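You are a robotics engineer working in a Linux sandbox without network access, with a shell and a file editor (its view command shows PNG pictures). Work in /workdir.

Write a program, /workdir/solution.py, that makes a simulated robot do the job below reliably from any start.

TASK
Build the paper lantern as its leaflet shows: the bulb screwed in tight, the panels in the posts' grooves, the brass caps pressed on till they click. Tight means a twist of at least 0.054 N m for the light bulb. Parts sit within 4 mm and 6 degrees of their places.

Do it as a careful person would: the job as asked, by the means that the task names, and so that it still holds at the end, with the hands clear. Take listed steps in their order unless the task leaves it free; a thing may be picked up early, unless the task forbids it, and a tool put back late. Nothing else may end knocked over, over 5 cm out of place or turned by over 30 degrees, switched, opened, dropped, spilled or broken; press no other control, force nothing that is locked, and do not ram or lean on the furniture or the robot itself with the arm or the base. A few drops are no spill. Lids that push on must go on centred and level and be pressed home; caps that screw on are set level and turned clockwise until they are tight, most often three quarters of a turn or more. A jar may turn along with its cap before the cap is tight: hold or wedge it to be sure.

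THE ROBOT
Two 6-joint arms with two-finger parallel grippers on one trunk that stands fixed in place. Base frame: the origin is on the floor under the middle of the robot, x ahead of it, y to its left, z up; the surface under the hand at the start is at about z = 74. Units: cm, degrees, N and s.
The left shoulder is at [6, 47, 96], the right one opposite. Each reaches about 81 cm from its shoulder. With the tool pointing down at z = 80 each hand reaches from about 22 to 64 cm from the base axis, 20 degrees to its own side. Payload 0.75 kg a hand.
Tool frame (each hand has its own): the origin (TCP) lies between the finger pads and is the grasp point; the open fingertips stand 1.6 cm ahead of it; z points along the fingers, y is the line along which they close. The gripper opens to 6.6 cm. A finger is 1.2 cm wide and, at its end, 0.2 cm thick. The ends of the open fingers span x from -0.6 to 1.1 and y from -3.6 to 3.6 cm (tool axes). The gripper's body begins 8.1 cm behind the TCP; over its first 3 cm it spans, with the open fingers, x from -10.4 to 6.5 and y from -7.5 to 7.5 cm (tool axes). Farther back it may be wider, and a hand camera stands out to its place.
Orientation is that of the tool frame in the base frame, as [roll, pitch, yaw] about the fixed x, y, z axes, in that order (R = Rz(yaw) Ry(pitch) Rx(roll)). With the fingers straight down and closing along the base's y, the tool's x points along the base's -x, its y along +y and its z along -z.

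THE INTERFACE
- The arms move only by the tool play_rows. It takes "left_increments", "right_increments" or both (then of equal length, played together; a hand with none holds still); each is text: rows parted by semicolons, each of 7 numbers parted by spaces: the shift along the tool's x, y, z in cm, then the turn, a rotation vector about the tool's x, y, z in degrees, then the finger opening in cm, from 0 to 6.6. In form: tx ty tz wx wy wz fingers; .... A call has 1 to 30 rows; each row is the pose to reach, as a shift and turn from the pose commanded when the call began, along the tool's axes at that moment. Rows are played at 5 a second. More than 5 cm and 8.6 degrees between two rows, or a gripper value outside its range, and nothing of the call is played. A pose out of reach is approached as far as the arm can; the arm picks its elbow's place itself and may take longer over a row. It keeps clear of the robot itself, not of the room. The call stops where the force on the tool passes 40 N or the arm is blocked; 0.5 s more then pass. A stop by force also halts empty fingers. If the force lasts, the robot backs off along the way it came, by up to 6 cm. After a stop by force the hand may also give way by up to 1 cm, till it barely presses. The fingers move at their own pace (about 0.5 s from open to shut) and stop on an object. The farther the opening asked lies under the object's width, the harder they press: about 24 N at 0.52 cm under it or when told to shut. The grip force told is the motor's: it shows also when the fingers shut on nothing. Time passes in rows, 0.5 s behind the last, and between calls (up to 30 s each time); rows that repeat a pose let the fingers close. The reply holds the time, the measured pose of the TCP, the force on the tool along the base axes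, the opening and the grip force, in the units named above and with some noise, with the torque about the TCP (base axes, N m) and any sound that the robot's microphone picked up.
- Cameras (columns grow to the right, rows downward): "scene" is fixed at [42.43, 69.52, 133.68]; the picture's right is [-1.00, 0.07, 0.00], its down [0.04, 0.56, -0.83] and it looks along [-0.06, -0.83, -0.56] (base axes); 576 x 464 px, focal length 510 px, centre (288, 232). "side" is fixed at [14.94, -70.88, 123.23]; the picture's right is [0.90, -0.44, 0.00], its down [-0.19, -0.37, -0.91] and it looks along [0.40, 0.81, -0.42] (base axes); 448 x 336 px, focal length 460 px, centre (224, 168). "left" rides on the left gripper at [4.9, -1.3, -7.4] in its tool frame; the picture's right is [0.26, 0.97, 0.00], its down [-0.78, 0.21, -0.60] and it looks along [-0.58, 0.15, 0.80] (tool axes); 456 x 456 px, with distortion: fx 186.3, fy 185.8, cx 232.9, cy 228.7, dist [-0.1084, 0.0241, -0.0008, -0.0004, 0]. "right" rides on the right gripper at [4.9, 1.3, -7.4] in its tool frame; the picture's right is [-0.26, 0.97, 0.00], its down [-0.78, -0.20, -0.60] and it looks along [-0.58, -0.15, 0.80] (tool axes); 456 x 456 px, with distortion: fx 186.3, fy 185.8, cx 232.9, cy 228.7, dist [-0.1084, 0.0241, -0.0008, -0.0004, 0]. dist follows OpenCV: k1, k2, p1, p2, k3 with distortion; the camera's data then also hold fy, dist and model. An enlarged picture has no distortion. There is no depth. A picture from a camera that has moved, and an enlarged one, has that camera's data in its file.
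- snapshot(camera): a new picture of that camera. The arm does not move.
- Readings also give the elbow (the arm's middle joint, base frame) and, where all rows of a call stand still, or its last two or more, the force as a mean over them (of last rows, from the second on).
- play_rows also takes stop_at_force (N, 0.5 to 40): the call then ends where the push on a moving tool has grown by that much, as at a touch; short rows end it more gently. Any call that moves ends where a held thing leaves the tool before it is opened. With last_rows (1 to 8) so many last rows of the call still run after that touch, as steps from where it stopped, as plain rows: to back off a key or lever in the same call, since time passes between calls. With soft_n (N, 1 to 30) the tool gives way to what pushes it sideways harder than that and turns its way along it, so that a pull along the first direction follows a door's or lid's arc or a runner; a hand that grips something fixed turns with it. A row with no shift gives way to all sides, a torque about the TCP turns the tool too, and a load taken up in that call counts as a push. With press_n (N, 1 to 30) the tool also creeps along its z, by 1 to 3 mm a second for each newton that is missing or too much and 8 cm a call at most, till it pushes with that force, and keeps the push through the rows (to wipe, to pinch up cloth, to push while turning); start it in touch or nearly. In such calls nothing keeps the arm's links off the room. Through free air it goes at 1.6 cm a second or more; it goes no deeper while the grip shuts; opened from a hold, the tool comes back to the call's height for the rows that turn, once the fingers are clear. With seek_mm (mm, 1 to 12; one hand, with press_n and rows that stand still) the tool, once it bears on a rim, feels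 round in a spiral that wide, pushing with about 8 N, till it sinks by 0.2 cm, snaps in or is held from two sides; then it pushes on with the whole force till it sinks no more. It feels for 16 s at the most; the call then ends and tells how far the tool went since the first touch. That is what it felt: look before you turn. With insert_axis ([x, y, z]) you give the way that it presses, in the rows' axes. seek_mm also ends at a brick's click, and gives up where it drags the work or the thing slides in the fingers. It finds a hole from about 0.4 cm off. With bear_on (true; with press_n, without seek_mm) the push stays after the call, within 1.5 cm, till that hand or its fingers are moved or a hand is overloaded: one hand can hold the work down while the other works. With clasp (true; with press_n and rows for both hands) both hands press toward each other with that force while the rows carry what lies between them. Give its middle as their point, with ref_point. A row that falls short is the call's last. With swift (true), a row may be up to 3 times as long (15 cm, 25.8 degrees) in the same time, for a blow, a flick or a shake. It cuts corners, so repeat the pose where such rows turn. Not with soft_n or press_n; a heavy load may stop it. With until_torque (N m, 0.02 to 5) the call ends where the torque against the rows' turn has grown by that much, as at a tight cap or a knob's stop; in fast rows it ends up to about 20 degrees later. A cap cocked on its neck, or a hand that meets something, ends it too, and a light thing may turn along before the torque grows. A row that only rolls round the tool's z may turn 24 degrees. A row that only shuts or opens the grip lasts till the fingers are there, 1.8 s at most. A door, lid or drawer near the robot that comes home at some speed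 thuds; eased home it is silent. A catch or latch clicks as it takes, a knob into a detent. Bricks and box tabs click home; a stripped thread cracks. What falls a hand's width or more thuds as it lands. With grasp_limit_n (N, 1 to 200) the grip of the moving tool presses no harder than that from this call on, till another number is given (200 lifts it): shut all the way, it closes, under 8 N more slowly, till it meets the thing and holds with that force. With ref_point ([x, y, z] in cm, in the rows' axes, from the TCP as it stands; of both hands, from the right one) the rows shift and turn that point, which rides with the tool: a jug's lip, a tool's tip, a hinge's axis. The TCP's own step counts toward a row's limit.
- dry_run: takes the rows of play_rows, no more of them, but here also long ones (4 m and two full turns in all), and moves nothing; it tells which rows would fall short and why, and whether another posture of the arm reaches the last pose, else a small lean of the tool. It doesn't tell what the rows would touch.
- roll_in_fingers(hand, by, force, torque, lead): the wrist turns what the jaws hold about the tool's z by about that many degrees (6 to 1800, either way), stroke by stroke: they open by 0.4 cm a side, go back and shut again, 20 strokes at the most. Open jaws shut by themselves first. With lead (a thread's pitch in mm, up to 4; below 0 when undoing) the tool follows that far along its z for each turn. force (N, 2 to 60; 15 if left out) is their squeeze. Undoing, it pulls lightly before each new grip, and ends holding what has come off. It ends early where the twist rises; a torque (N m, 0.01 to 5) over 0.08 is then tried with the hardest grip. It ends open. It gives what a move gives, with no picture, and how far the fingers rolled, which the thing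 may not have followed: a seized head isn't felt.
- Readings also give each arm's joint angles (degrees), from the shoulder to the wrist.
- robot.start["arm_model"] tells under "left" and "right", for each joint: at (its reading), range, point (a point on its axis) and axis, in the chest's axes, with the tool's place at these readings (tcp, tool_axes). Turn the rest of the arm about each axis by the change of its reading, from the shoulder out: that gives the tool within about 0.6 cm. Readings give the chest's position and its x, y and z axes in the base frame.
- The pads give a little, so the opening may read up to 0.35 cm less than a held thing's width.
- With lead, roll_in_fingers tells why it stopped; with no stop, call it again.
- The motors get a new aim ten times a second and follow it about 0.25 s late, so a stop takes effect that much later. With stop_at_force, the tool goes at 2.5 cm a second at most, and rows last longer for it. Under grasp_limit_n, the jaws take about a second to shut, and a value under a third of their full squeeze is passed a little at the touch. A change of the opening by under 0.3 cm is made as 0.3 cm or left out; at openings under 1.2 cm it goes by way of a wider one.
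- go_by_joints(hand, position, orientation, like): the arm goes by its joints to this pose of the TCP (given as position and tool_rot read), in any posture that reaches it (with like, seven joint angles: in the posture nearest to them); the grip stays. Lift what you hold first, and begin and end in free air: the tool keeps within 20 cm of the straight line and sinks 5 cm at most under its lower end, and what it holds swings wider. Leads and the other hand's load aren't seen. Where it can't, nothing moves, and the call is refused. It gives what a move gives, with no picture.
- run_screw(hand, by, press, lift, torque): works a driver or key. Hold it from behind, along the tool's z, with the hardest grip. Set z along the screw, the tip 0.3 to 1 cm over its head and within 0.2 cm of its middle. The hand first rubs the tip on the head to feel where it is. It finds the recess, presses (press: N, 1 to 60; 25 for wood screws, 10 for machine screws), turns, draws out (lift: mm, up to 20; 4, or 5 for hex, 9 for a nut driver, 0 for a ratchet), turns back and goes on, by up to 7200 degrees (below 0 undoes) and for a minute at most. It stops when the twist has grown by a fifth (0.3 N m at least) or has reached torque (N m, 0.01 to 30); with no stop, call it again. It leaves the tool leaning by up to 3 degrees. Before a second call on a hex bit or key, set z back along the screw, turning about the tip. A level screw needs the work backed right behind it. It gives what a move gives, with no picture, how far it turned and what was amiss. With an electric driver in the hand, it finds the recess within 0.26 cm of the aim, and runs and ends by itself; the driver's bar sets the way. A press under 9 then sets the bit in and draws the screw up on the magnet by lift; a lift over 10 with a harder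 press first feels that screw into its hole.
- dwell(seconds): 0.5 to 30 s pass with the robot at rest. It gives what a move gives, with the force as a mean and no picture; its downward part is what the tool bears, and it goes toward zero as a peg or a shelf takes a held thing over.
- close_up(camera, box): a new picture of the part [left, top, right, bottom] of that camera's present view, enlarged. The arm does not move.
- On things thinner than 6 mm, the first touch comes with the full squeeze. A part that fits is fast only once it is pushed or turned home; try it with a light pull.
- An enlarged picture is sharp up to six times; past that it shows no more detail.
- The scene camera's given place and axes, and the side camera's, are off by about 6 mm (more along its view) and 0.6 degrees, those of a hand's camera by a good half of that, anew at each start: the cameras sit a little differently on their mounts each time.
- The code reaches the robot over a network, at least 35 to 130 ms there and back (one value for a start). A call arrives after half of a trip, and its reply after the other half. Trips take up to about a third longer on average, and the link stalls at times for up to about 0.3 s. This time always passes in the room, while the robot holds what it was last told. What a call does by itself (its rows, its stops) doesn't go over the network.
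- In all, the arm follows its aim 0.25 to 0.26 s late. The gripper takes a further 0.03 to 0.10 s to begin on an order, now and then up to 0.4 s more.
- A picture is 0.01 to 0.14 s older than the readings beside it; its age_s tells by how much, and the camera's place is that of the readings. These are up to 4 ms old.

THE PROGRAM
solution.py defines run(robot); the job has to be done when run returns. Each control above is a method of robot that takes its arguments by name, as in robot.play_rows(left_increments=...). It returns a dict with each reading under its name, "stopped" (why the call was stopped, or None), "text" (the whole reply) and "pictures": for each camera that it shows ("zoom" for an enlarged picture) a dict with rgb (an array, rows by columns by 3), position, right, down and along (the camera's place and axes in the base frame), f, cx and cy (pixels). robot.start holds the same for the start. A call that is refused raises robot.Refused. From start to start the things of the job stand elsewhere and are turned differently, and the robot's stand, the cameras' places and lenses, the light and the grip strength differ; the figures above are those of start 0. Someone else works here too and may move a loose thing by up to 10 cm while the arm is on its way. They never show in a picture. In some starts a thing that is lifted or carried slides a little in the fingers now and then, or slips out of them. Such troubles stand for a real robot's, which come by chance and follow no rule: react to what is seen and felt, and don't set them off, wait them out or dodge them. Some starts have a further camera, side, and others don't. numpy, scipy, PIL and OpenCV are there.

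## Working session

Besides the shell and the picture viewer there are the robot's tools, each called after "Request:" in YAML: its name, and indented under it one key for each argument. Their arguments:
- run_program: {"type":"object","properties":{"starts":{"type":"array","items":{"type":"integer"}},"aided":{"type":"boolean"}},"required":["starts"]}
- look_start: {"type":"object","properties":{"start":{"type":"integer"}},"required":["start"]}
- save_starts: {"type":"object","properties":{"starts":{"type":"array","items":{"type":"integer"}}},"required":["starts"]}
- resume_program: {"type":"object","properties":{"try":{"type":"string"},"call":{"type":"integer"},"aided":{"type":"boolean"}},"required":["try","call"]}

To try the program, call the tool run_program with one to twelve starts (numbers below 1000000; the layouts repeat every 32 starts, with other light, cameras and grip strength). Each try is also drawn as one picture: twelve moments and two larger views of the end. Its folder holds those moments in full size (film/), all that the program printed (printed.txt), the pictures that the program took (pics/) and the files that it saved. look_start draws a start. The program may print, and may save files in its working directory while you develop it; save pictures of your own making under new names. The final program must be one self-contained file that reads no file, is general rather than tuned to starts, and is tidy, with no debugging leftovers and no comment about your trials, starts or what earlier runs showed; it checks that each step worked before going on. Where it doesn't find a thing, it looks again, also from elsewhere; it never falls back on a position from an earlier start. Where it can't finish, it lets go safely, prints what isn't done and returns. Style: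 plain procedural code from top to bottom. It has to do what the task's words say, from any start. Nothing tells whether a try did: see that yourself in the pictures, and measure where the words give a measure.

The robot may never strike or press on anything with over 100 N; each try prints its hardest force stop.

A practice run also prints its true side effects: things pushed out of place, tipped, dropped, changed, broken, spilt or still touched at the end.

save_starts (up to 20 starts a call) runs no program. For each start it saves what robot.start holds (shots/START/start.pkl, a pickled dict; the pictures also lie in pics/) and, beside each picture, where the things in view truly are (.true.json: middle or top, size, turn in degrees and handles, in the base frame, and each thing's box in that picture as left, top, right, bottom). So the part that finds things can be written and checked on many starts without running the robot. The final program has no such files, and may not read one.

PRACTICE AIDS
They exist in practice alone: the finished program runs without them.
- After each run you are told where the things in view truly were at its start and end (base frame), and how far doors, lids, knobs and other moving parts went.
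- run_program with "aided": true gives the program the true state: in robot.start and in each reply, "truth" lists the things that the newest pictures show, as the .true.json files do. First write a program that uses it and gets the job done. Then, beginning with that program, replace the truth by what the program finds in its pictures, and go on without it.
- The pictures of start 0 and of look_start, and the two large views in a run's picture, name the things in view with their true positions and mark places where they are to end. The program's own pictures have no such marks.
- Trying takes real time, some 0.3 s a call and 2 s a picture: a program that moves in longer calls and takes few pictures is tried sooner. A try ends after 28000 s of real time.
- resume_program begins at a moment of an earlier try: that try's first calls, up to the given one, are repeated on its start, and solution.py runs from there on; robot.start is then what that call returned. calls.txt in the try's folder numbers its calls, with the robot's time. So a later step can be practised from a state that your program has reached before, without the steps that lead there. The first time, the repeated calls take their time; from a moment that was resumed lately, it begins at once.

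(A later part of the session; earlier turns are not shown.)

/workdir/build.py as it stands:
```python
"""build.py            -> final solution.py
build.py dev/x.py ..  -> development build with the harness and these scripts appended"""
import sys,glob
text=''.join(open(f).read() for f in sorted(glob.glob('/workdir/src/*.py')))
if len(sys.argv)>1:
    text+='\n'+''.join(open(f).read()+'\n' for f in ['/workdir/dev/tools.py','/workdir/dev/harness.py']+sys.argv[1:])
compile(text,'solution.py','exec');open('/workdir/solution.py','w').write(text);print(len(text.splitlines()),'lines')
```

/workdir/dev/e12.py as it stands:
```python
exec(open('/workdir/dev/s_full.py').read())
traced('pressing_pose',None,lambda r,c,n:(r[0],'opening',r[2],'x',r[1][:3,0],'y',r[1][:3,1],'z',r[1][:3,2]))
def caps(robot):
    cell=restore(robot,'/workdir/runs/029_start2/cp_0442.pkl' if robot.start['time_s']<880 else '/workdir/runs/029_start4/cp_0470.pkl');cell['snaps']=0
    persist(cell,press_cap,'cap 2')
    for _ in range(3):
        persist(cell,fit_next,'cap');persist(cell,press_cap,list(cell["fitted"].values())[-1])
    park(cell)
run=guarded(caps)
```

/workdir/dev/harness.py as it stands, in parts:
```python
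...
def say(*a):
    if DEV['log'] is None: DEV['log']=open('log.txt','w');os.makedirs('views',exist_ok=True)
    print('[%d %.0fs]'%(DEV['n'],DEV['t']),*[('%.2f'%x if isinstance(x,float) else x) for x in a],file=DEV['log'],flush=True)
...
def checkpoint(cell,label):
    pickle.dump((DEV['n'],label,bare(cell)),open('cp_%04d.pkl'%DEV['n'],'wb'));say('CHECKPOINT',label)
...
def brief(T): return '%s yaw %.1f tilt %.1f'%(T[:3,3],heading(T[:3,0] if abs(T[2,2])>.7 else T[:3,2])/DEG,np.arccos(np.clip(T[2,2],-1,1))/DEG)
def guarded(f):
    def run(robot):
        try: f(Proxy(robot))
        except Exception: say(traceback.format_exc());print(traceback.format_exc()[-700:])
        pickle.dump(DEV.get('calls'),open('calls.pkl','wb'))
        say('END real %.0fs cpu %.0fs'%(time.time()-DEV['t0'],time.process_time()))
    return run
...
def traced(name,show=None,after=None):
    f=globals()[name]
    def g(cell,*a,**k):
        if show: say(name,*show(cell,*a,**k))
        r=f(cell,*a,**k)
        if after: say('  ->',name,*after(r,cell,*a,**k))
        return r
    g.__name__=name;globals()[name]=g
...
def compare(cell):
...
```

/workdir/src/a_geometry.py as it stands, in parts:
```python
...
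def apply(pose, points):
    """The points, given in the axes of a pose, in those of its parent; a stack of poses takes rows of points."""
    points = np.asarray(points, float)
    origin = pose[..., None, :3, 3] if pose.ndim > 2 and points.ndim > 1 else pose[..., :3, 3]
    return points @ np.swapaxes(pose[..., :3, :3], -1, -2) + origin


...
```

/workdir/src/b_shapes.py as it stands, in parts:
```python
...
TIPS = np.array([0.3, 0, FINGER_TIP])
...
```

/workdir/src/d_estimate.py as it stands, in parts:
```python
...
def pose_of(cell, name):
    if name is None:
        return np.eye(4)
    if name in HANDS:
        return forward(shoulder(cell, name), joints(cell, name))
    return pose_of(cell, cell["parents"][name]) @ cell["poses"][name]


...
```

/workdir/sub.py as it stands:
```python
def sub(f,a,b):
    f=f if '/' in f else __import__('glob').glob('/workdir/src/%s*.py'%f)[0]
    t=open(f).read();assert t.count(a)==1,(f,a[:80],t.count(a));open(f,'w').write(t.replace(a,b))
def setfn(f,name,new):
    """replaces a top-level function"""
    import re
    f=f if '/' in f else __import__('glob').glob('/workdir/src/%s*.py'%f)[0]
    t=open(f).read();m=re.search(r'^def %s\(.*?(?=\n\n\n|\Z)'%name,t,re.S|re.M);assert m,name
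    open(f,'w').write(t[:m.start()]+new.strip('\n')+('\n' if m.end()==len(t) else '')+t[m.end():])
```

```bash
cd /workdir && grep -n "watch_base\|find_turned" dev/*.py | cut -c1-120; tail -22 /tmp/ed11.py | cut -c1-250; sed -n '1,/^def set_post/p' src/j_steps.py
```

```text
        if ease_in(cell, hand, *[(shift(*pull) @ place, 0 * Z) for place in path])["stopped"]:
            break
        pull = np.clip(pull / 2 + (path[-1] - pose_of(cell, "base"))[:3, 3] * (0.7, 0.7, 0), -1.5, 1.5)
    place = levelled(pose_of(cell, "base"), site[2, 3])
    ease_in(cell, hand, (place, -WEIGHT["base"] * Z))
    let_go(cell, hand, place, resting_doubt("base", place, 0.4, 4))
    if not (sharpen(cell, "base", None, FRAME_HOLES, 0.05, ["base"], rounds=3)["base"] or find_turned(cell)):
        lose(cell, "base")
''')
setfn('k_','set_base','''def set_base(cell, site):
    """Brings the base to the site, or as near to it as a few grips do."""
    for _ in range(4):
        locate_lost(cell)
        path = base_path(cell, site)
        insist(path is not None, "the base cannot be slid to its site")
        clear_path(cell, path)
        if path_length(path) < 0.9:
            return
        if np.allclose(path[0], pose_of(cell, "base"), atol=0.3):
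            slide_base(cell, path)
    locate_lost(cell)
''')


# ---------------------------------------------------------------- the bulb

def depth_at(cell, name, place):
    """How far the origin of a part lies below a place."""
    return -(inverse(place) @ pose_of(cell, name))[2, 3]


def set_bulb(cell, name, _):
    hand, k = fetch(cell, name, seat(cell, GOALS["bulb"][0]))
    goal = GOALS["bulb"][0][k]
    bring_over(cell, hand, seat(cell, goal), 4)
    for _ in range(5):
        line_up(cell, hand, "base", [(0, 0, 0)], 0.08)
        hover(cell, hand, shift(0, 0, 1.4) @ seat(cell, goal), 0.15)
        ease_in(cell, hand, (seat(cell, goal), -2 * Z))
        line_up(cell, hand, "base", [(0, 0, 0)], 0.15)
        offset = (inverse(seat(cell, goal)) @ pose_of(cell, name))[:3, 3]
        if offset[2] < 0.45 and np.hypot(*offset[:2]) < 0.45:
            let_go(cell, hand, goal, doubt(0.1, 4), "base")
            return
        ease_in(cell, hand, (shift(0, 0, 3) @ seat(cell, goal), 0 * Z))
    raise RuntimeError("the bulb does not go into its socket")


def free_stroke(cell, hand, place):
    """The longest turn of the wrist, upright over a place, that has room: its angle and the tool's pose at its start."""
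    rolls = np.arange(-150, 151, 10) * DEG
    qs = posture(shoulder(cell, hand), place @ tool_turn(0, 0)) + np.zeros((len(rolls), 1))
    qs[:, 5] = rolls
    tools = forward(shoulder(cell, hand), qs)
    free = (joint_room(qs) > 0) & (clearance(cell, hand, shift(0, 0, -1.2) @ tools, 5.4, room(cell, ["bulb"])) > 0.8)
    length, _, first = max((np.argmin(np.r_[free[k:k + 19], False]), -abs(k - 6), k) for k in range(len(rolls)))
    return (length - 1) * 10 * DEG, tools[first]


def screw_bulb(cell):
    """Turns the bulb stroke by stroke, till it is down on its socket and the wrist feels it hold.

    The hand bears down while it turns; otherwise the thread would lift the base and turn it along.
    """
    locate_lost(cell)
    over = shift(*apply(pose_of(cell, "bulb"), (0, 0, 5.6)))
    hand = max(HANDS, key=lambda hand: free_stroke(cell, hand, over)[0] + joint_room(
        posture(shoulder(cell, hand), over @ tool_turn(0, 0)) * (1, 1, 1, 1, 1, 0)))
    stroke, tool = free_stroke(cell, hand, over)
    insist(stroke > 0, "there is no room to turn the bulb")
    reach_for(cell, hand, "bulb", inverse(pose_of(cell, "bulb")) @ tool, 3.6)
    arm, squeeze = cell["arms"][hand], 10
    rolls = np.linspace(0, stroke, int(stroke / (15 * DEG)) + 2)[:, None] * np.eye(6)[5]
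    for _ in range(int(14 * np.pi / stroke)):
        tool[:3, 3] = apply(pose_of(cell, "bulb"), (0, 0, 5.5))
        miss = pose_of(cell, hand)[:3, 3] - tool[:3, 3]
        if np.hypot(*miss[:2]) > 0.25 or abs(miss[2]) > 0.7:
            settle(cell, hand, tool, 0.2, tries=2)
        set_fingers(cell, hand, 0, grasp_limit_n=squeeze)
        insist(arm["width"] > 2, "the bulb is not between the fingers")
        tool[2, 3] = pose_of(cell, hand)[2, 3]
        push(cell, hand, [(tool, -3 * Z)])
        bearing = arm["aim"]
        eased = bearing + give(cell, hand, link_poses(shoulder(cell, hand), joints(cell, hand)), 4 * Z)
        twist = play(cell, hand, np.r_[bearing + rolls, eased + rolls[[-1, -1]]])[hand + "_ft_torque"][2]
        set_fingers(cell, hand, 5.4)
        play(cell, hand, eased + rolls[::-1])
        loosen(cell, "base", doubt((0.1, 0.1, 0), (0, 0, 3)))
        loosen(cell, "bulb", doubt((0.02, 0.02, 0.2), (1.5, 1.5, 0)))
        seen = sharpen(cell, "bulb", "base", [(0, 0, 7)], 0.06, ["base", "bulb"])
        if seen["base"] == 0 and not find_turned(cell):
            lose(cell, "base")
        insist(seen["bulb"] and not cell["lost"], "the bulb is not seen on the base")
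        down = cell["poses"]["bulb"][2, 3] < BULB_TIGHT + 0.12
        if down and twist > 0.11:
            go_straight(cell, hand, shift(0, 0, BACK) @ pose_of(cell, hand))
            return
        squeeze = min(squeeze + 1.5 * down, 16)
    raise RuntimeError("the bulb does not get tight")


# ---------------------------------------------------------------- the posts

def tipped_post(hole, side, inset, height):
    """A post that leans toward one corner of its hole, its lowest point inset from that corner and at a height."""
    lowest = np.r_[0.8 * side, 0]
    lean = from_twist(np.r_[0, 0, 0, 8 * DEG * unit(np.cross(Z, lowest))])
    return hole @ shift(*(0.8 - inset) * side, height) @ lean @ shift(*-lowest)


def tipping_sides(cell, hand, hole):
    """The two corners of a hole that lie toward the hand, the one that leaves the arm more room first."""
    toward = CORNERS[np.argsort(CORNERS @ (inverse(hole) @ tool_for(cell, hand, hole))[:2, 2])[:2]]
    tools = tool_for(cell, hand, np.array([tipped_post(hole, side, 0.3, 1.6) for side in toward]))
    free = clearance(cell, hand, tools, 1.6, room(cell)) + np.minimum(joint_room(posture(shoulder(cell, hand), tools)), 0.1) * 10
    return toward[np.argsort(-free)[[0, int(free.min() > 0.5)]]]


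def set_post(cell, name, corner):
```

```bash
cd /workdir && cat > dev/s_full.py <<'EOF'
_survey=survey
def survey(cell):
    try: _survey(cell)
    finally:
        if 'base' in cell['poses'] and 'racks' in cell['poses']: compare(cell)
    checkpoint(cell,'surveyed')
import inspect
def caller(n=2): return sys._getframe(n).f_code.co_name
_push=push
def push(c,h,s,*a,**k):
    r=_push(c,h,s,*a,**k)
    if caller()=='press_cap': say('  press tips mm',((apply(pose_of(c,h),TIPS)-apply(s[-1][0],TIPS))*10).round(1),apply(pose_of(c,h),TIPS),'F',s[-1][1],'read',c['arms'][h]['force'],'w',c['arms'][h]['width'],r[h+'_grasp_force'])
    return r
_play=play
def play(c,h,aims,*a,**k):
    r=_play(c,h,aims,*a,**k)
    if caller()=='screw_bulb' and c['arms'][h]['width']<4.5: say('  stroke tq',r[h+'_ft_torque'][2],'w',r[h+'_width'],'g',r[h+'_grasp_force'],'Fz',r[h+'_force'][2],'bulb z %.2f'%c['poses']['bulb'][2,3],'base',brief(pose_of(c,'base')))
    return r
traced('watch_base',None,lambda r,c,h:(r and round(r,2),brief(pose_of(c,'base'))))
traced('find_turned',None,lambda r,c:(r,))
traced('is_at',None,lambda r,c,*a,**k:(a[0],r))
traced('pressing_pose',None,lambda r,c,n:(r[0],'opening',r[2],'x',r[1][:3,0],'y',r[1][:3,1],'z',r[1][:3,2]))
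run=guarded(run)
EOF
sed -i "/^traced('pressing_pose'/d" dev/e12.py; python3 build.py dev/e12.py
```

```text
2809 lines
```

Request:
resume_program:
  try: "029_start2"
  call: 442

```text
start 2: the program ran to its end; ended at 1215 s after 188 calls; force stops 0; side effects: none; picture: runs/030_start2/film.png
truly, at the start (base frame, cm): lantern base middle [49.7, 3.8, 76.4], turned 143.0 degrees; lantern post middle [35.5, 23.3, 82.8], turned -90.0 degrees; lantern post middle [35.5, 18.1, 82.8], turned 90.0 degrees; lantern post middle [35.5, 12.9, 82.8], turned 0.0 degrees; lantern post middle [35.5, 7.7, 82.8], turned -90.0 degrees; paper panel middle [47.3, 20.0, 81.1], turned -90.0 degrees; paper panel middle [51.7, 20.0, 81.1], turned -90.0 degrees; paper panel middle [55.3, 20.0, 81.1], turned -90.0 degrees; paper panel middle [59.7, 20.0, 81.1], turned -90.0 degrees; lantern top frame middle [52.0, -16.2, 76.3], turned -97.0 degrees; light bulb middle [39.2, -13.3, 75.5], turned -69.0 degrees; brass post cap middle [31.2, -12.1, 74.8], turned 54.0 degrees; brass post cap middle [40.0, -20.6, 74.8], turned 67.0 degrees; brass post cap middle [62.8, -3.3, 74.8], turned -24.0 degrees; brass post cap middle [30.6, -4.7, 74.8], turned 25.0 degrees; yellow valve middle [36.6, -29.3, 78.2], turned -90.0 degrees
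truly, at the end (base frame, cm): lantern base middle [45.8, 6.3, 76.4], turned 178.0 degrees; lantern post middle [51.4, 11.5, 83.6], turned 178.0 degrees; lantern post middle [51.0, 0.7, 83.6], turned 87.0 degrees; lantern post middle [40.7, 12.0, 83.6], turned -92.0 degrees; lantern post middle [40.2, 1.2, 83.6], turned -3.0 degrees; paper panel middle [46.0, 11.7, 83.5], turned -2.0 degrees; paper panel middle [40.4, 6.5, 83.5], turned -92.0 degrees; paper panel middle [51.2, 6.1, 83.5], turned -92.0 degrees; paper panel middle [45.6, 0.9, 83.5], turned -2.0 degrees; lantern top frame middle [45.9, 6.3, 92.6], turned -92.0 degrees; light bulb middle [45.8, 6.3, 80.7], turned -87.0 degrees; brass post cap middle [51.0, 0.7, 92.7], turned -91.0 degrees; brass post cap middle [40.7, 12.0, 92.7], turned -138.0 degrees; brass post cap middle [40.2, 1.2, 92.7], turned 160.0 degrees; brass post cap middle [51.4, 11.5, 92.7], turned 104.0 degrees; tube shield middle [36.6, -34.8, 78.3], turned 90.0 degrees
Trouble: cap 3 is not seen in the hand.
Trouble: cap 3 is not seen in the hand.
Trouble: cap 3 is not seen in the hand.
```

```bash
cd /workdir && ./lg 030_start2 | cut -c1-200
```

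```text
== /workdir/runs/030_start2/log.txt
[442 0s] ===== press_cap cap 2
[442 0s]   -> pressing_pose left opening 0.91 x [-0.71 -0.71 -0.  ] y [-0.65  0.65 -0.38] z [ 0.27 -0.27 -0.92]
[449 864s]   press tips mm [ 3.1 -0.3  2.2] [50.46  0.59 94.33] F [ 0.44 -0.36 -1.39] read [-1.1  0.4  3. ] w 0.98 0.10
[450 865s]   press tips mm [-0.9  0.7 -3.5] [50.06  0.69 93.76] F [-0. -0. -5.] read [ 8.6 -9.5 13.4] w 1.07 2.90
[451 866s]   press tips mm [-3.1  0.5 -3.4] [50.24  0.57 93.77] F [-0. -0. -8.] read [-6.7  7.2  7. ] w 1.09 3.30
[452 867s]   press tips mm [-4.4  0.5 -3.9] [50.33  0.58 93.72] F [ -0.  -0. -11.] read [-7.8  7.9 10.7] w 1.09 3.70
[453 868s]   press tips mm [-5.7  0.6 -4.2] [50.33  0.6  93.69] F [ -0.  -0. -14.] read [-5.   4.8 13.9] w 1.10 4.40
[454 870s]   press tips mm [-7.1  1.3 -4.5] [50.32  0.65 93.66] F [ -0.  -0. -17.] read [-8.6  9.1 15.7] w 1.12 13.80
[455 871s]    reply play_rows heard: snap
[455 871s]   press tips mm [ -8.8   2.6 -15.7] [50.29  0.72 92.54] F [ -0.  -0. -20.] read [ 5.7 -7.4 20.6] w 1.78 27.80
[456 873s]   press tips mm [ 0.8  1.9 -9. ] [50.23  0.81 93.21] F [0. 0. 0.] read [ 13.2 -14.9   0.1] w 1.79 28.40
[457 874s] CHECKPOINT press_cap 11
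[457 874s] ===== fit_next cap
[457 874s] pick_up right cap 1 lean 0 az 72 at [-0.95  0.3   1.3 ] [ 38.88 -22.22  74.85] yaw 67.6 tilt 89.7
[464 892s]   -> line_up None sd 0.133 mm [ 387.3 -222.5  792. ] deg [-49.9  77.9  52.3]
[464 892s]   -> pick_up width 2.62
[464 892s] put_down right [ 53.54 -19.88  74.94] yaw 150.0 tilt 90.0
[467 908s]   -> line_up None sd 0.156 mm [ 536.4 -199.2  793.5] deg [-108.2   29.4  110.7]
[468 909s]   -> hover mm [1.3 0.1 0.1] deg [-0.1 -0.  -0. ]
[469 910s]   -> ease_in mm [-0.8  0.   0.1] deg [-0.1  0.1 -0. ] F [-0. -0. -1.] read [-7.3 -4.1  7.3]
[469 910s] let_go right cap 1 [ 53.53 -19.88  75.02] yaw 150.1 tilt 90.1 lean 4 az -28
[472 913s] pick_up right cap 1 lean 41 az -28 at [-0.92  0.    1.68] [ 53.67 -19.73  74.94] yaw 152.2 tilt 90.7
[479 924s]   -> line_up None sd 0.129 mm [ 535.1 -197.3  792.4] deg [-112.1   27.3  112.2]
[479 924s]   -> pick_up width 1.58
[484 940s]   -> line_up frame sd 0.028 mm [54.4 54.3 37.6] deg [  0.2   0.4 -59.6]
[486 942s]   -> hover mm [ 0.8 -0.2  0.8] deg [-0.1  0.2 -0.1]
[487 944s]   -> ease_in mm [-0.8  1.  -3.8] deg [ 0.2  0.6 -0.2] F [-0.  -0.  -1.5] read [ 0.4 -0.7  3.9]
[488 944s]   -> line_up frame sd 0.078 mm [54.5 55.2 11.2] deg [  0.5   0.5 -60.2]
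[488 944s] let_go right cap 1 [40.05 11.89 91.52] yaw 27.1 tilt 0.6 lean -50 az 28
[491 947s]   -> is_seated cap 1 0 True mm [0.3 0.6 2.5] deg [  0.6  -0.  -59.9]
[491 947s] CHECKPOINT fit_next 12
[491 947s] ===== press_cap cap 1
[491 947s]   -> pressing_pose left opening 0.85 x [-0.71  0.71 -0.  ] y [0.71 0.71 0.  ] z [ 0. -0. -1.]
[498 963s]   press tips mm [-0.1 -0.1 -0.9] [40.05 11.83 94.03] F [ 0.02 -0.01 -1.5 ] read [ 0.5 -1.2  5.1] w 0.82 0.20
[499 964s]   press tips mm [-1.2  0.4 -1.7] [39.94 11.88 93.95] F [-0. -0. -5.] read [-2.5  2.9  7.7] w 0.86 1.60
[500 965s]   press tips mm [-0.9  0.1 -2. ] [40.07 11.8  93.92] F [-0. -0. -8.] read [-5.7  5.4  7.7] w 0.86 2.80
[501 966s]   press tips mm [-0.4 -0.6 -3. ] [40.11 11.75 93.82] F [ -0.  -0. -11.] read [ 3.2 -4.2 15.9] w 0.94 5.00
[502 966s]   press tips mm [-0.  -1.3 -3.5] [40.09 11.76 93.77] F [ -0.  -0. -14.] read [ 4.2 -4.7 19.4] w 0.99 5.90
[503 968s]    reply play_rows heard: snap
[503 968s]   press tips mm [-0.8 -0.3 -4.5] [39.97 11.94 93.66] F [ -0.  -0. -17.] read [ 4.2 -4.4 22.2] w 1.01 8.90
[504 970s]    reply play_rows stopped in row 5 (left hand): the held thing left the tool; the commanded pose is now the measured one
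[505 971s]   press tips mm [-0.6  1.2  3.3] [40.   11.96 94.45] F [0. 0. 0.] read [ 1.2 -2.1  0.1] w 0.82 0.00
[506 972s] CHECKPOINT press_cap 12
[506 972s] ===== fit_next cap
[506 972s] pick_up right cap 3 lean -40 az 51 at [-0.53 -0.84  1.3 ] [61.19 -3.04 74.85] yaw -23.8 tilt 89.5
[518 997s]   -> line_up None sd 0.149 mm [617.1 -26.1 798.3] deg [ 37.3  87.6 -32.3]
[518 997s]   -> pick_up width 2.72
[518 997s] put_down right [ 44.91 -10.32  74.93] yaw -90.0 tilt 90.0
[522 1018s]    see 522 right cap 3 q0.31 n201 s3 REJECTED [ 0.3  -0.04 -0.02] [-1.4 -0.4 -1.3]
[523 1018s]    see 523 right cap 3 q0.30 n207 s4 REJECTED [ 0.   -0.12  0.01] [-4.5  2.  21. ]
[523 1018s] !! Trouble: cap 3 is not seen in the hand.
[523 1018s] put_down right [ 58.41 -10.38  74.93] yaw -90.0 tilt 90.0
[525 1026s]    see 525 right cap 3 q0.28 n200 s1 REJECTED [ 0.53  0.08 -0.  ] [  1.8  -0.8 -15.1]
[526 1026s]    see 526 right cap 3 q0.34 n195 s3 REJECTED [ 0.5  -0.11  0.05] [-2.7 -3.7 -6.2]
[526 1026s] !! Trouble: cap 3 is not seen in the hand.
[526 1026s] put_down right [ 43.41 -10.31  74.93] yaw -90.0 tilt 90.0
[528 1035s]    see 528 right cap 3 q0.35 n208 s2 REJECTED [ 0.4  -0.05 -0.06] [-3.9  0.6 -2.9]
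[529 1035s]    see 529 right cap 3 q0.23 n193 s7 REJECTED [ 0.44 -0.   -0.13] [-5.3  7.4 41.5]
[531 1040s]    see 531 left cap 3 q0.25 n76 s2 REJECTED [-0.92  0.23  0.03] [ 0.6 -1.8 11.2]
[531 1040s] !! Trouble: cap 3 is not seen in the hand.
[531 1040s] put_down right [ 46.41 -10.33  74.93] yaw -90.0 tilt 90.0
[533 1047s]    see 533 right cap 3 q0.36 n208 s6 REJECTED [ 0.23 -0.22 -0.05] [-7.6  6.5 33.2]
[534 1047s]    see 534 right cap 3 q0.60 n168 s18 WIDER [ 1.21 -0.37 -0.04] [-15.2  -4.9   4.9]
[534 1047s]   -> line_up None sd 0.168 mm [ 463.7 -103.7  783.6] deg [ 57.5  68.7 -57.1]
[536 1051s]   -> hover mm [0.8 1.1 0.8] deg [ 0.2  0.1 -0.2]
[537 1052s]   -> ease_in mm [1.1 1.5 0.4] deg [ 0.2 -0.2 -0.3] F [-0. -0. -1.] read [-2.7 -4.2  2.8]
[537 1052s] let_go right cap 3 [ 46.56 -10.37  74.82] yaw -90.2 tilt 89.8 lean -33 az -9
[540 1055s] pick_up right cap 3 lean 41 az 92 at [-0.92  0.    1.68] [ 46.48 -10.36  74.94] yaw -88.0 tilt 90.9
[550 1069s]   -> line_up None sd 0.135 mm [ 460.3 -104.   791.8] deg [ 66.8  69.7 -66.4]
[550 1069s]   -> pick_up width 1.60
[553 1080s]   -> line_up frame sd 0.058 mm [-51.3  49.8  42. ] deg [  0.4  -0.2 -90.9]
[558 1084s]   -> hover mm [0.8 0.4 1.7] deg [-0.  -0.1 -0.3]
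[559 1086s]   -> ease_in mm [-2.  -0.7 -3.1] deg [ 0.4  0.7 -0.4] F [-0.  -0.  -1.5] read [0.9 1.8 4.8]
[560 1086s]   -> line_up frame sd 0.065 mm [-55.3  56.1  11.9] deg [  0.7  -0.4 -90.5]
[560 1086s] let_go right cap 3 [39.45  0.85 91.59] yaw -2.9 tilt 0.8 lean -50 az -3
[563 1090s]   -> is_seated cap 3 1 True mm [-0.8  0.8  2.8] deg [ -0.8  -0.9 -89.9]
[563 1090s] CHECKPOINT fit_next 13
[563 1090s] ===== press_cap cap 3
[563 1090s]   -> pressing_pose left opening 0.85 x [ 0.87  0.5  -0.  ] y [ 0.5  -0.86  0.13] z [ 0.07 -0.11 -0.99]
[570 1106s]   press tips mm [ 0.6 -1.8  0.2] [39.57  0.93 94.14] F [ 0.08 -0.17 -1.49] read [ 6.2 -8.  11.8] w 0.82 0.90
[571 1108s]   press tips mm [-1.4  1.  -0.4] [39.36  1.21 94.07] F [-0. -0. -5.] read [-0.4  0.8 10.9] w 0.83 0.60
[572 1109s]   press tips mm [-1.   1.4 -0.3] [39.61  0.97 94.08] F [-0. -0. -8.] read [-6.   9.4  6.6] w 0.82 0.40
[573 1110s]   press tips mm [-1.1  2.7 -0.7] [39.56  1.06 94.04] F [ -0.  -0. -11.] read [-1.2  1.1 18.4] w 0.83 1.30
[574 1111s]   press tips mm [-0.7  3.1 -0.4] [39.61  0.97 94.07] F [ -0.  -0. -14.] read [-4.8  8.4 14.5] w 0.83 0.80
[575 1112s]   press tips mm [-0.6  3.2 -0.6] [39.58  0.94 94.05] F [ -0.  -0. -17.] read [ 5.7 -7.4 26.9] w 0.83 1.10
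[576 1112s]    reply play_rows heard: snap
[576 1112s]   press tips mm [-2.   4.9 -1. ] [39.43  1.09 94.02] F [ -0.  -0. -20.] read [-6.8  8.8 22.3] w 0.83 1.00
[577 1114s]   press tips mm [-0.2 -0.6 -0.1] [39.49  1.04 94.1 ] F [0. 0. 0.] read [  7.9 -11.6   2.1] w 0.80 0.00
[578 1115s] CHECKPOINT press_cap 13
[578 1115s] ===== fit_next cap
[578 1115s] pick_up right cap 4 lean 3 az -169 at [-0.95  0.    1.  ] [28.67 -5.5  74.85] yaw 21.7 tilt 93.0
[588 1140s]   -> line_up None sd 0.129 mm [288.  -56.6 793.9] deg [-20.9  93.4  19.2]
[588 1140s]   -> pick_up width 1.57
[588 1140s] put_down right [ 38.58 -10.84  74.93] yaw 150.0 tilt 90.0
[591 1154s]   -> line_up None sd 0.131 mm [ 390.  -107.4  796.3] deg [-110.9   28.8  110. ]
[593 1156s]   -> hover mm [ 0.2 -1.2 -0.4] deg [ 0.1  0.1 -0. ]
[594 1158s]   -> ease_in mm [ 0.  -0.2 -0.1] deg [ 0.2  0.1 -0.1] F [-0. -0. -1.] read [0.6 0.6 2.2]
[594 1158s] let_go right cap 4 [ 38.6  -10.83  74.93] yaw 149.8 tilt 90.1 lean -3 az 154
[597 1160s] pick_up left cap 4 lean 42 az -31 at [-0.92  0.    1.68] [ 38.68 -10.66  74.93] yaw 149.2 tilt 91.7
[605 1177s]   -> line_up None sd 0.142 mm [ 385.7 -106.3  793.4] deg [-109.4   30.   109.7]
[605 1177s]   -> pick_up width 1.60
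[608 1184s]   -> line_up frame sd 0.028 mm [ 53.7 -51.6  34.1] deg [ -0.   -0.1 178.9]
[610 1186s]   -> hover mm [-0.1  0.3 -0.8] deg [ 0.2 -0.1 -0. ]
[611 1188s]   -> ease_in mm [-2.7  0.9 -4.5] deg [0.3 0.9 0.1] F [-0.  -0.  -1.5] read [ 1.8 -0.4  2.8]
[612 1188s]   -> line_up frame sd 0.073 mm [ 55.8 -55.7  12.2] deg [ -1.7   0.3 179.6]
[612 1188s] let_go left cap 4 [51.28 11.77 91.59] yaw -92.3 tilt 0.9 lean -49 az -93
[615 1191s]   -> is_seated cap 4 3 True mm [ 2.6 -2.2  2.1] deg [   0.3    1.1 -179.7]
[615 1191s] CHECKPOINT fit_next 14
[615 1191s] ===== press_cap cap 4
[615 1191s]   -> pressing_pose left opening 0.85 x [-0.5  -0.87 -0.  ] y [-0.86  0.5  -0.13] z [ 0.11 -0.07 -0.99]
[621 1200s]   press tips mm [ 0.  -1.1 -1. ] [51.06 11.41 93.98] F [ 0.18 -0.11 -1.48] read [ 1.6 -0.9  4.5] w 0.80 0.20
[622 1202s]   press tips mm [-1.1  0.1 -2.2] [50.96 11.53 93.86] F [-0. -0. -5.] read [ 2.3 -2.6 10.7] w 0.88 2.30
[623 1202s]   press tips mm [-1.4  0.6 -2.1] [51.03 11.46 93.87] F [-0. -0. -8.] read [-8.7  6.4  7.1] w 0.88 2.80
[624 1203s]   press tips mm [-1.   0.8 -2.5] [51.1  11.43 93.84] F [ -0.  -0. -11.] read [-5.7  4.4 11. ] w 0.90 3.10
[625 1205s]    reply play_rows heard: snap
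[625 1205s]   press tips mm [-3.5  1.5 -4.3] [50.82 11.47 93.65] F [ -0.  -0. -14.] read [ 0.9 -0.5 18.1] w 0.99 16.80
[626 1207s]    reply play_rows stopped in row 5 (left hand): the held thing left the tool; the commanded pose is now the measured one
[627 1207s]   press tips mm [-1.1  0.4 -0.3] [50.95 11.56 94.05] F [0. 0. 0.] read [ 6.7 -4.8  1.1] w 0.94 0.10
[628 1209s] CHECKPOINT press_cap 14
[630 1214s] END real 1778s cpu 67s
```

```bash
cd /workdir && ./vw 030_start2 3 420 518 522 523 529 531 534; cat src/f_looking.py; ./lg 030_start2 see | sed -n '/^\[506 972s\] pick_up/,/^\[523/p' | cut -c1-170
```

```text
# ---------------------------------------------------------------- measuring parts in pictures

LEAST_QUALITY = 0.42


def screens(cell, camera, name):
    """The bodies that may hide a part from a camera."""
    bodies = [(pose_of(cell, other), shape_of(other)["boxes"]) for other in parts(cell) if other != name]
    for hand in HANDS:
        links = link_poses(shoulder(cell, hand), joints(cell, hand))
        if camera == hand + " camera":
            bodies += finger_bodies(links[6], cell["arms"][hand]["width"], np.arange(0, 9.1, 0.75))
        else:
            bodies += arm_bodies(hand, links, cell["arms"][hand]["width"])
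    return bodies + GROUND + cell["scenery"][:2]


def sighting(cell, camera, name):
    """A part's pose before a camera, its sensitivity and covariance, and the screens in the part's axes."""
    pose, rows = relation(cell, camera, name)
    back = inverse(pose_of(cell, name))
    return (pose, rows, rows @ cell["doubt"] @ rows.T + PICTURE_DOUBT,
            [(back @ body, boxes) for body, boxes in screens(cell, camera, name)])


def measure(cell, view, name, leeway=None, least_count=0):
    """Improves all estimates by a part's edges in a picture. Gives the match's quality, None if it is hidden.

    Where the match is poor, the part may have moved within the leeway (a covariance).
    """
    pose, rows, spread, hiding = sighting(cell, view["camera"], name)
    shape = PLAIN_POST if name in cell["unread"] else shape_of(name)
    fit = match_shape(view, shape, pose, spread, hiding)
    if fit is None or fit["count"] < least_count:
        return None
    if fit["quality"] < 0.55 and leeway is not None:
        wider = match_shape(view, shape, pose, spread + leeway, hiding)
        if wider and wider["count"] > (220 if name == "base" else 60) and wider["quality"] > max(0.5, fit["quality"] + 0.15):
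            loosen(cell, name, leeway)
            fit, spread = wider, spread + leeway
    if fit["quality"] < LEAST_QUALITY - 0.1 * (name == "racks") or fit["surprise"] > 35:
        return 0.0
    absorb(cell, rows, spread, fit["information"], fit["twist"])
    return fit["quality"]


def slide_doubt(cell, name, shifts, turns_deg):
    """How a held part may move between the pads."""
    return doubt((shifts, 0.03, shifts), (1.2, turns_deg, 1.2), inverse(cell["poses"][name]))


def resting_doubt(name, pose, shifts, turn_deg):
    """How a part may move on the table."""
    middle = shift(*corners_of_shape(shape_of(name), pose).mean(0))
    return doubt((shifts, shifts, 0.02), (0.1, 0.1, turn_deg), inverse(pose) @ middle) + doubt(0.03, 2) * (kind_of(name) in LYING)


def leeway_of(cell, name):
    """How a part may have moved unnoticed."""
    if cell["parents"][name] in HANDS:
        return slide_doubt(cell, name, 0.7, 8)
    if cell["parents"][name] is None:
        return resting_doubt(name, pose_of(cell, name), 0.7, 7)
    return doubt(0.1, 2)


def zoom_box(cell, camera, points):
    """The box of a camera's picture that shows the points, or as many of them as it can."""
    lens = cell["lenses"][camera]
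    pixels = np.clip(to_pixels(lens, apply(inverse(pose_of(cell, camera)), points)), 0, lens["size"])
    low, high = pixels.min(0), pixels.max(0)
    half = lens["size"] / 2 * np.clip(((high - low) / lens["size"]).max(), 1 / 6, 1)
    middle = np.clip((low + high) / 2, half, lens["size"] - half)
    return np.round(np.r_[middle - half, middle + half]).astype(int)


def round_about(points, radius):
    return (np.reshape(points, (-1, 1, 3)) + radius * np.r_[np.eye(3), -np.eye(3)]).reshape(-1, 3)


def corners_of_shape(shape, pose):
    return apply(pose, list(itertools.product(*zip(shape["boxes"].min((0, 1)), shape["boxes"].max((0, 1))))))


def corners_of(cell, name):
    return corners_of_shape(shape_of(name), pose_of(cell, name))


def take_view(cell, camera, points):
    """An enlarged picture of the place where these points are."""
    reply = cell["robot"].close_up(camera=camera.split()[0], box=zoom_box(cell, camera, points).tolist())
    return make_view(camera, reply["pictures"]["zoom"])


def look(cell, camera, names, points):
    """Measures the parts in one picture of the points. Gives each part's quality."""
    view = take_view(cell, camera, points)
    return {name: measure(cell, view, name, leeway_of(cell, name)) for name in names}


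# ---------------------------------------------------------------- choosing where to look from

def imagine_view(cell, camera, points):
    lens, box = cell["lenses"][camera], zoom_box(cell, camera, points)
    scale = lens["size"][0] / (box[2] - box[0])
    return dict(lens, focal=lens["focal"] * scale, centre=(lens["centre"] - box[:2]) * scale)


def imagine_look(cell, camera, names, points):
    """Lessens the doubts as a picture would. Gives the number of edge samples of each part."""
    view, counts = imagine_view(cell, camera, points), []
    for name in names:
        pose, rows, spread, hiding = sighting(cell, camera, name)
        samples = edge_samples(view, shape_of(name), pose, hiding)
        counts.append(len(samples[0]))
        if counts[-1] >= 30:
            _, normals, motion = sample_motion(view, pose, *samples[:2])
            slopes = (normals[:, None] @ motion)[:, 0]
            absorb(cell, rows, spread, 0.4 * slopes.T @ (slopes / sample_variance(view, pose, samples)[:, None]))
    return counts


def viewpoints(cell, hand, point, distances, margin, keep_off=(), count=40):
    """Postures, well clear of everything, in which the hand's camera has a point in sight."""
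    rng, n = cell["random"], 2500
    mount, base = cell["poses"][hand + " camera"], shoulder(cell, hand)
    azimuth = heading(point - base[:3, 3]) + rng.normal(0, 50 * DEG, n)
    tools = (tool_turn(azimuth, rng.uniform(-25, 60, n) * DEG) @ turn_x(rng.normal(0, 20 * DEG, n))
             @ turn_z(rng.normal(0, 25 * DEG, n)))
    sight = unit(np.c_[rng.uniform(-0.5, 0.5, n), rng.uniform(-0.55, 0.25, n), np.ones(n)])
    target = apply(mount, sight * rng.uniform(*distances, (n, 1)))
    tools[:, :3, 3] = point - (tools[:, :3, :3] @ target[:, :, None])[..., 0]
    qs = posture(base, tools)
    qs = qs[joint_room(qs) > 3 * DEG][:10 * count]
    if len(qs) == 0:
        return qs
    fixed = room(cell, more=other_arm(cell, hand) + list(keep_off))
    return qs[gaps(arm_at(cell, hand, qs), fixed, margin + 0.1) > margin][:count]


def imagine_at(cell, hand, q):
    trial = copy_of(cell)
    set_reading(trial, hand, q - joints(cell, hand) + cell["arms"][hand]["read"])
    return trial


def joint_travel(cell, hand, q):
    return np.linalg.norm((q - joints(cell, hand)) * JOINT_REACH, axis=-1)


def go_look(cell, hand, q):
    return travel(cell, hand, q, hold=1, opening=6.6)


def calibrate(cell, hand):
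    """Looks at the base from very different postures, till the hand's true pose follows from its joints."""
    camera, done = hand + " camera", 0
    for _ in range(14):
        qs = viewpoints(cell, hand, apply(pose_of(cell, "base"), (0, 0, 3)), (20, 42), 5.5 if done < 3 else 4, count=120)
        gains = []
        for q in qs:
            trial = imagine_at(cell, hand, q)
            spread = sighting(trial, camera, "base")[2]
            shown = imagine_look(trial, camera, ["base"], corners_of(cell, "base"))[0]
            gains.append(np.linalg.slogdet(spread)[1] - np.linalg.slogdet(sighting(trial, camera, "base")[2])[1]
                         - 20 * (shown < 400) - joint_travel(cell, hand, q) / (6 if done < 2 else 60))
        if len(qs) and go_look(cell, hand, qs[np.argmax(gains)]):
            check_places(cell, ["base"] * (done < 4))
            border = 1 + 2 * point_doubt(cell, camera, "base", [(0, 0, 0)])
            seen = look(cell, camera, ["base"], round_about(corners_of(cell, "base"), border))["base"]
            done += bool(seen)
            check_places(cell, ["base"] * (not seen))
        if done == 8:
            return
    insist(done > 4, f"the {hand} hand does not see the base")


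def sharpen(cell, name, against, points, tolerance, names, helper=None, keep_off=(), rounds=4):
    """Looks at the named parts till some points of one are known well against another frame.

    The helper is a hand that may go elsewhere to look. Gives each part's best quality, None if it was hidden.
    """
    qualities, used = dict.fromkeys(names), set()
    for done in range(rounds):
        before = point_doubt(cell, against, name, points)
        if done and before < tolerance:
            break
        shown = round_about(np.concatenate([corners_of(cell, part) for part in names]), 0.6)
        options = [(camera, None) for camera in cell["lenses"] if camera not in used]
        if helper:
            middle = apply(pose_of(cell, name), points).mean(0)
            options += [(helper + " camera", q) for q in viewpoints(cell, helper, middle, (14, 34), 3, keep_off, 20)]
        worth = []
        for camera, q in options:
            trial = copy_of(cell) if q is None else imagine_at(cell, helper, q)
            imagine_look(trial, camera, names, shown)
            effort = 0 if q is None else 0.15 + joint_travel(cell, helper, q) / 400
            worth.append(np.log(before / max(point_doubt(trial, against, name, points), 0.8 * tolerance)) - effort)
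        if not options or (done and max(worth) < 0.05):
            break
        camera, q = options[np.argmax(worth)]
        if q is None or go_look(cell, helper, q):
            used.add(camera)
            for part, quality in look(cell, camera, names, shown).items():
                qualities[part] = quality if qualities[part] is None else max(qualities[part], quality or 0)
    return qualities
[506 972s] pick_up right cap 3 lean -40 az 51 at [-0.53 -0.84  1.3 ] [61.19 -3.04 74.85] yaw -23.8 tilt 89.5
[510 988s]    see 510 right cap 3 q0.72 n159 s5  [ 0.02 -0.02 -0.17] [ 0.2  0.3 -0.1]
[518 997s]    see 518 scene cap 3 q0.43 n47 s6  [-0.56  0.28  0.09] [5.2 4.  2. ]
[518 997s]   -> line_up None sd 0.149 mm [617.1 -26.1 798.3] deg [ 37.3  87.6 -32.3]
[518 997s]   -> pick_up width 2.72
[518 997s] put_down right [ 44.91 -10.32  74.93] yaw -90.0 tilt 90.0
[522 1018s]    see 522 right cap 3 q0.31 n201 s3 REJECTED [ 0.3  -0.04 -0.02] [-1.4 -0.4 -1.3]
[523 1018s]    see 523 right cap 3 q0.30 n207 s4 REJECTED [ 0.   -0.12  0.01] [-4.5  2.  21. ]
```

View /tmp/m.png

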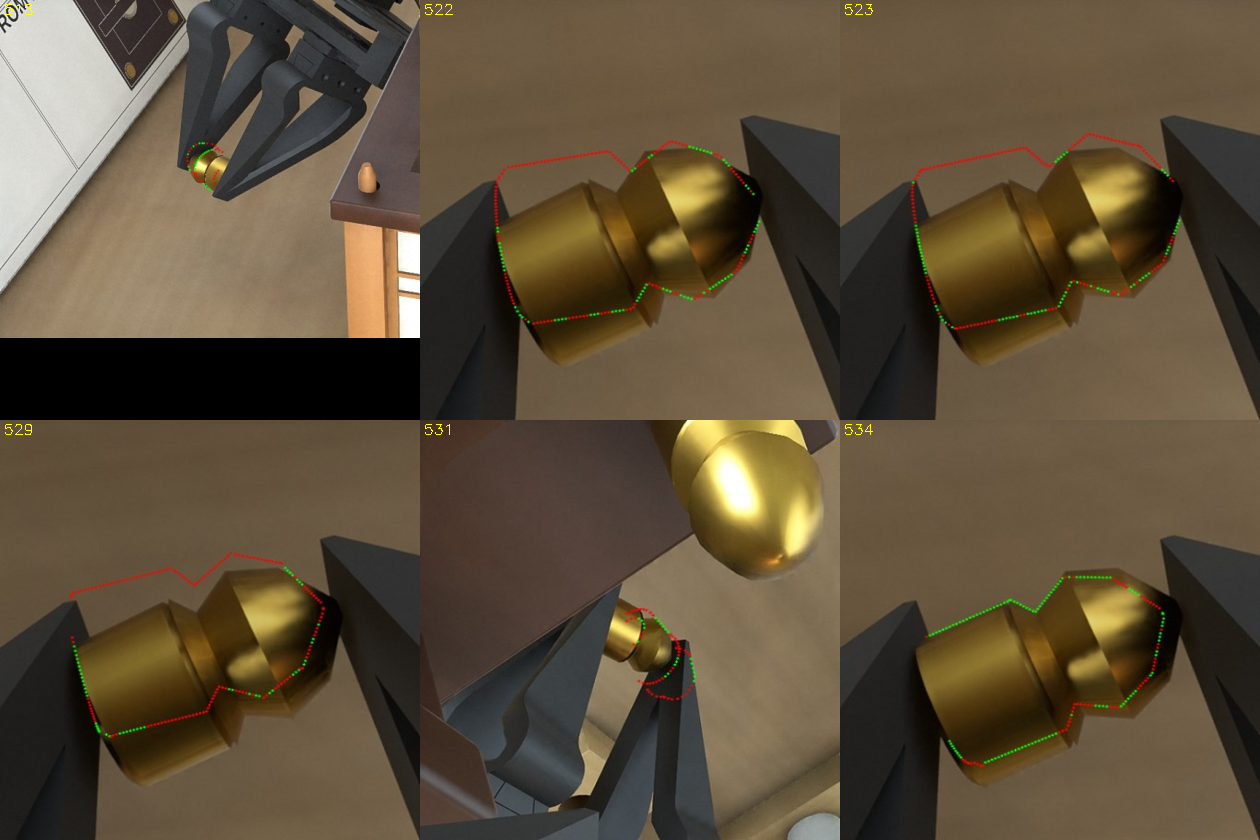

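```bash
cd /workdir && ./lg 029_start1 | sed -n '/CHECKPOINT surveyed/,/CHECKPOINT screw_bulb/p' | cut -c1-190; grep -h "no longer in the hand\|left the tool" runs/*/log.txt | sort | uniq | head -20; grep -l "no longer in the hand" runs/*/log.txt
```

```text
[76 168s] CHECKPOINT surveyed
[76 168s]   -> choose_site [ 45.2  -16.46  74.04] yaw 0.0 tilt 0.0 cpu 89
[76 168s] ===== set_base 
[76 168s] pick_up right cap 3 lean 51 az 73 at [-0.84  0.    1.83] [ 36.97 -17.22  74.85] yaw -92.4 tilt 91.2
[83 217s]   -> line_up None sd 0.198 mm [ 374.8 -169.9  791.4] deg [ 83.3  59.7 -83. ]
[83 217s]   -> pick_up width 1.56
[83 217s] put_down right [ 30.27 -25.49  74.01] yaw 180.0 tilt 0.0
[89 231s]   -> line_up None sd 0.119 mm [ 299.9 -255.7  784. ] deg [  -0.    -0.4 -179.6]
[90 232s]   -> hover mm [ 1.1  0.4 -0.6] deg [ 0.1 -0.   0.1]
[91 233s]   -> ease_in mm [-0.5  2.3 -1.3] deg [0.3 0.2 0.3] F [-0. -0. -1.] read [-4.7 -2.9  3.4]
[91 233s] let_go right cap 3 [ 30.32 -25.72  73.88] yaw -179.7 tilt 0.3 lean -41 az 179
[94 237s] slide_base [ 53.87 -18.11  74.04] yaw 3.0 tilt 0.0 -> [ 45.2  -16.46  74.04] yaw -0.0 tilt 0.0
[101 249s]   -> ease_in mm [1.2 1.1 1.4] deg [ 0.1  0.1 -0.1] F [0. 0. 0.] read [-2.  -1.7 -5.4]
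[103 250s]   -> ease_in mm [-0.9  1.8  0.5] deg [ 0.3  0.1 -0.3] F [0. 0. 0.] read [-0.2  0.6 -6.8]
[105 254s]   -> ease_in mm [ 4.  -3.2  0.8] deg [ 0.4 -0.1  0.5] F [0. 0. 0.] read [14.1  6.6 -9.2]
[107 257s]   -> ease_in mm [ 4.3 -3.1  0.4] deg [ 0.3 -0.3  0.5] F [0. 0. 0.] read [11.9  6.7 -9.2]
[109 259s]   -> ease_in mm [-2.   0.4 -0.3] deg [0.  0.  0.2] F [-0.  -0.  -6.5] read [-0.4 -0.2  3. ]
[109 259s] let_go right base [ 45.26 -16.6   74.01] yaw 1.2 tilt 0.0 lean -2 az 121
[112 262s]   -> slide_base [ 45.23 -16.67  74.03] yaw 0.9 tilt 0.1
[112 262s] CHECKPOINT set_base 0
[112 262s] ===== fit_next bulb
[112 262s] pick_up right bulb lean -1 az -134 at [-0.45  0.    0.77] [ 32.54 -33.55  74.83] yaw -108.3 tilt 79.3
[119 294s]   -> line_up None sd 0.189 mm [ 322.7 -338.4  795.6] deg [ 72.1  53.  -88.8]
[119 294s]   -> pick_up width 2.02
[119 294s] put_down right [ 42.55 -39.07  74.8 ] yaw 120.0 tilt 79.0
[123 318s]    reply play_rows stopped in row 17 (right hand): the held thing left the tool; the commanded pose is now the measured one
[124 319s] lose bulb
[124 319s] !! Trouble: bulb is no longer in the hand.
[125 319s]    see 125 right bulb q0.04 n221 s3 REJECTED [-0.01  0.21  0.02] [-2.4  0.1  0.1]
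[126 319s]    see 126 side bulb q0.09 n113 s2 REJECTED [-0.17 -0.11 -0.05] [ 1.8 -0.1 -0. ]
[127 319s]    see 127 right bulb q0.03 n221 s3 REJECTED [-0.01  0.13  0.06] [-3.4  0.2  0. ]
[128 319s]    see 128 side bulb q0.08 n116 s2 REJECTED [-0.08 -0.09 -0.03] [ 1.9 -1.3 -0.1]
[130 319s]    see 130 scene bulb q0.31 n97 s5 REJECTED [0.23 0.9  1.15] [12.1 -0.3 -2.2]
[130 319s]    see 130 scene bulb q0.28 n142 s4 REJECTED [-0.23  0.38 -1.2 ] [ 4.2  1.2 -0.5]
[130 319s]    see 130 scene bulb q0.26 n130 s3 REJECTED [ 0.03 -0.89  0.17] [-5.7  3.1  0.9]
[130 319s]    see 130 scene bulb q0.31 n78 s11 REJECTED [0.3  1.93 1.52] [18.5  0.5 -3. ]
[130 319s]    see 130 scene bulb q0.27 n70 s5 REJECTED [-0.25  0.69 -1.32] [ 9.  -0.8 -1.6]
[130 319s]    see 130 scene bulb q0.37 n69 s1 REJECTED [-0.07  0.13 -0.38] [-1.8  1.9  0.4]
[130 319s]    see 130 scene bulb q0.24 n92 s7 REJECTED [ 0.28 -1.18  1.4 ] [-3.4  1.   0.6]
[130 319s]    see 130 scene bulb q0.27 n75 s7 REJECTED [-0.3   0.98 -1.58] [ 0.9  0.6 -0.2]
[130 319s]    see 130 scene bulb q0.22 n105 s7 REJECTED [ 0.31 -0.64  1.6 ] [-3.7 -2.4  0.7]
[130 319s]   -> examine scene camera bulb [ 36.22 -21.96] True [ 36.39 -19.68  74.81] yaw -101.1 tilt 78.4
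[130 319s] pick_up right bulb lean -31 az 100 at [-0.11  0.03  5.79] [ 36.39 -19.68  74.81] yaw -101.1 tilt 78.4
[137 334s]   -> line_up None sd 0.122 mm [ 363.6 -196.5  790.5] deg [ 67.5  54.8 -82.5]
[137 334s]   -> pick_up width 3.39
[140 345s]   -> line_up base sd 0.041 mm [-2.7  1.5 80.7] deg [  1.8   0.  147.2]
[141 347s]   -> hover mm [ 0.   0.4 -0.1] deg [ 0.1 -0.2  0.1]
[142 348s]   -> ease_in mm [-0.9  1.5 -0.1] deg [0.3 0.8 0.4] F [-0. -0. -2.] read [2.  1.7 7.4]
[143 348s]   -> line_up base sd 0.089 mm [ 0.1  0.6 38.7] deg [ -0.4  -0.8 150.4]
[143 348s] let_go right bulb [ 45.16 -16.68  77.89] yaw 151.2 tilt 0.7 lean 47 az 138
[146 353s]   -> is_seated bulb 0 True mm [ 0.8 -0.9  0.1] deg [  0.1   0.1 150.1]
[146 353s] CHECKPOINT fit_next 1
[146 353s] ===== screw_bulb
[188 442s] CHECKPOINT screw_bulb 1
[123 318s]    reply play_rows stopped in row 17 (right hand): the held thing left the tool; the commanded pose is now the measured one
[124 319s] !! Trouble: bulb is no longer in the hand.
[431 895s]    reply play_rows stopped in row 5 (right hand): the held thing left the tool; the commanded pose is now the measured one
[462 944s]    reply play_rows stopped in row 5 (right hand): the held thing left the tool; the commanded pose is now the measured one
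[489 979s]    reply play_rows stopped in row 4 (right hand): the held thing left the tool; the commanded pose is now the measured one
[497 1004s]    reply play_rows stopped in row 4 (right hand): the held thing left the tool; the commanded pose is now the measured one
[504 970s]    reply play_rows stopped in row 5 (left hand): the held thing left the tool; the commanded pose is now the measured one
[533 1046s]    reply play_rows stopped in row 4 (left hand): the held thing left the tool; the commanded pose is now the measured one
[552 1116s]    reply play_rows stopped in row 4 (right hand): the held thing left the tool; the commanded pose is now the measured one
[590 1060s]    reply play_rows stopped in row 6 (right hand): the held thing left the tool; the commanded pose is now the measured one
[626 1207s]    reply play_rows stopped in row 5 (left hand): the held thing left the tool; the commanded pose is now the measured one
[645 1161s]    reply play_rows stopped in row 6 (left hand): the held thing left the tool; the commanded pose is now the measured one
runs/029_start1/log.txt
```

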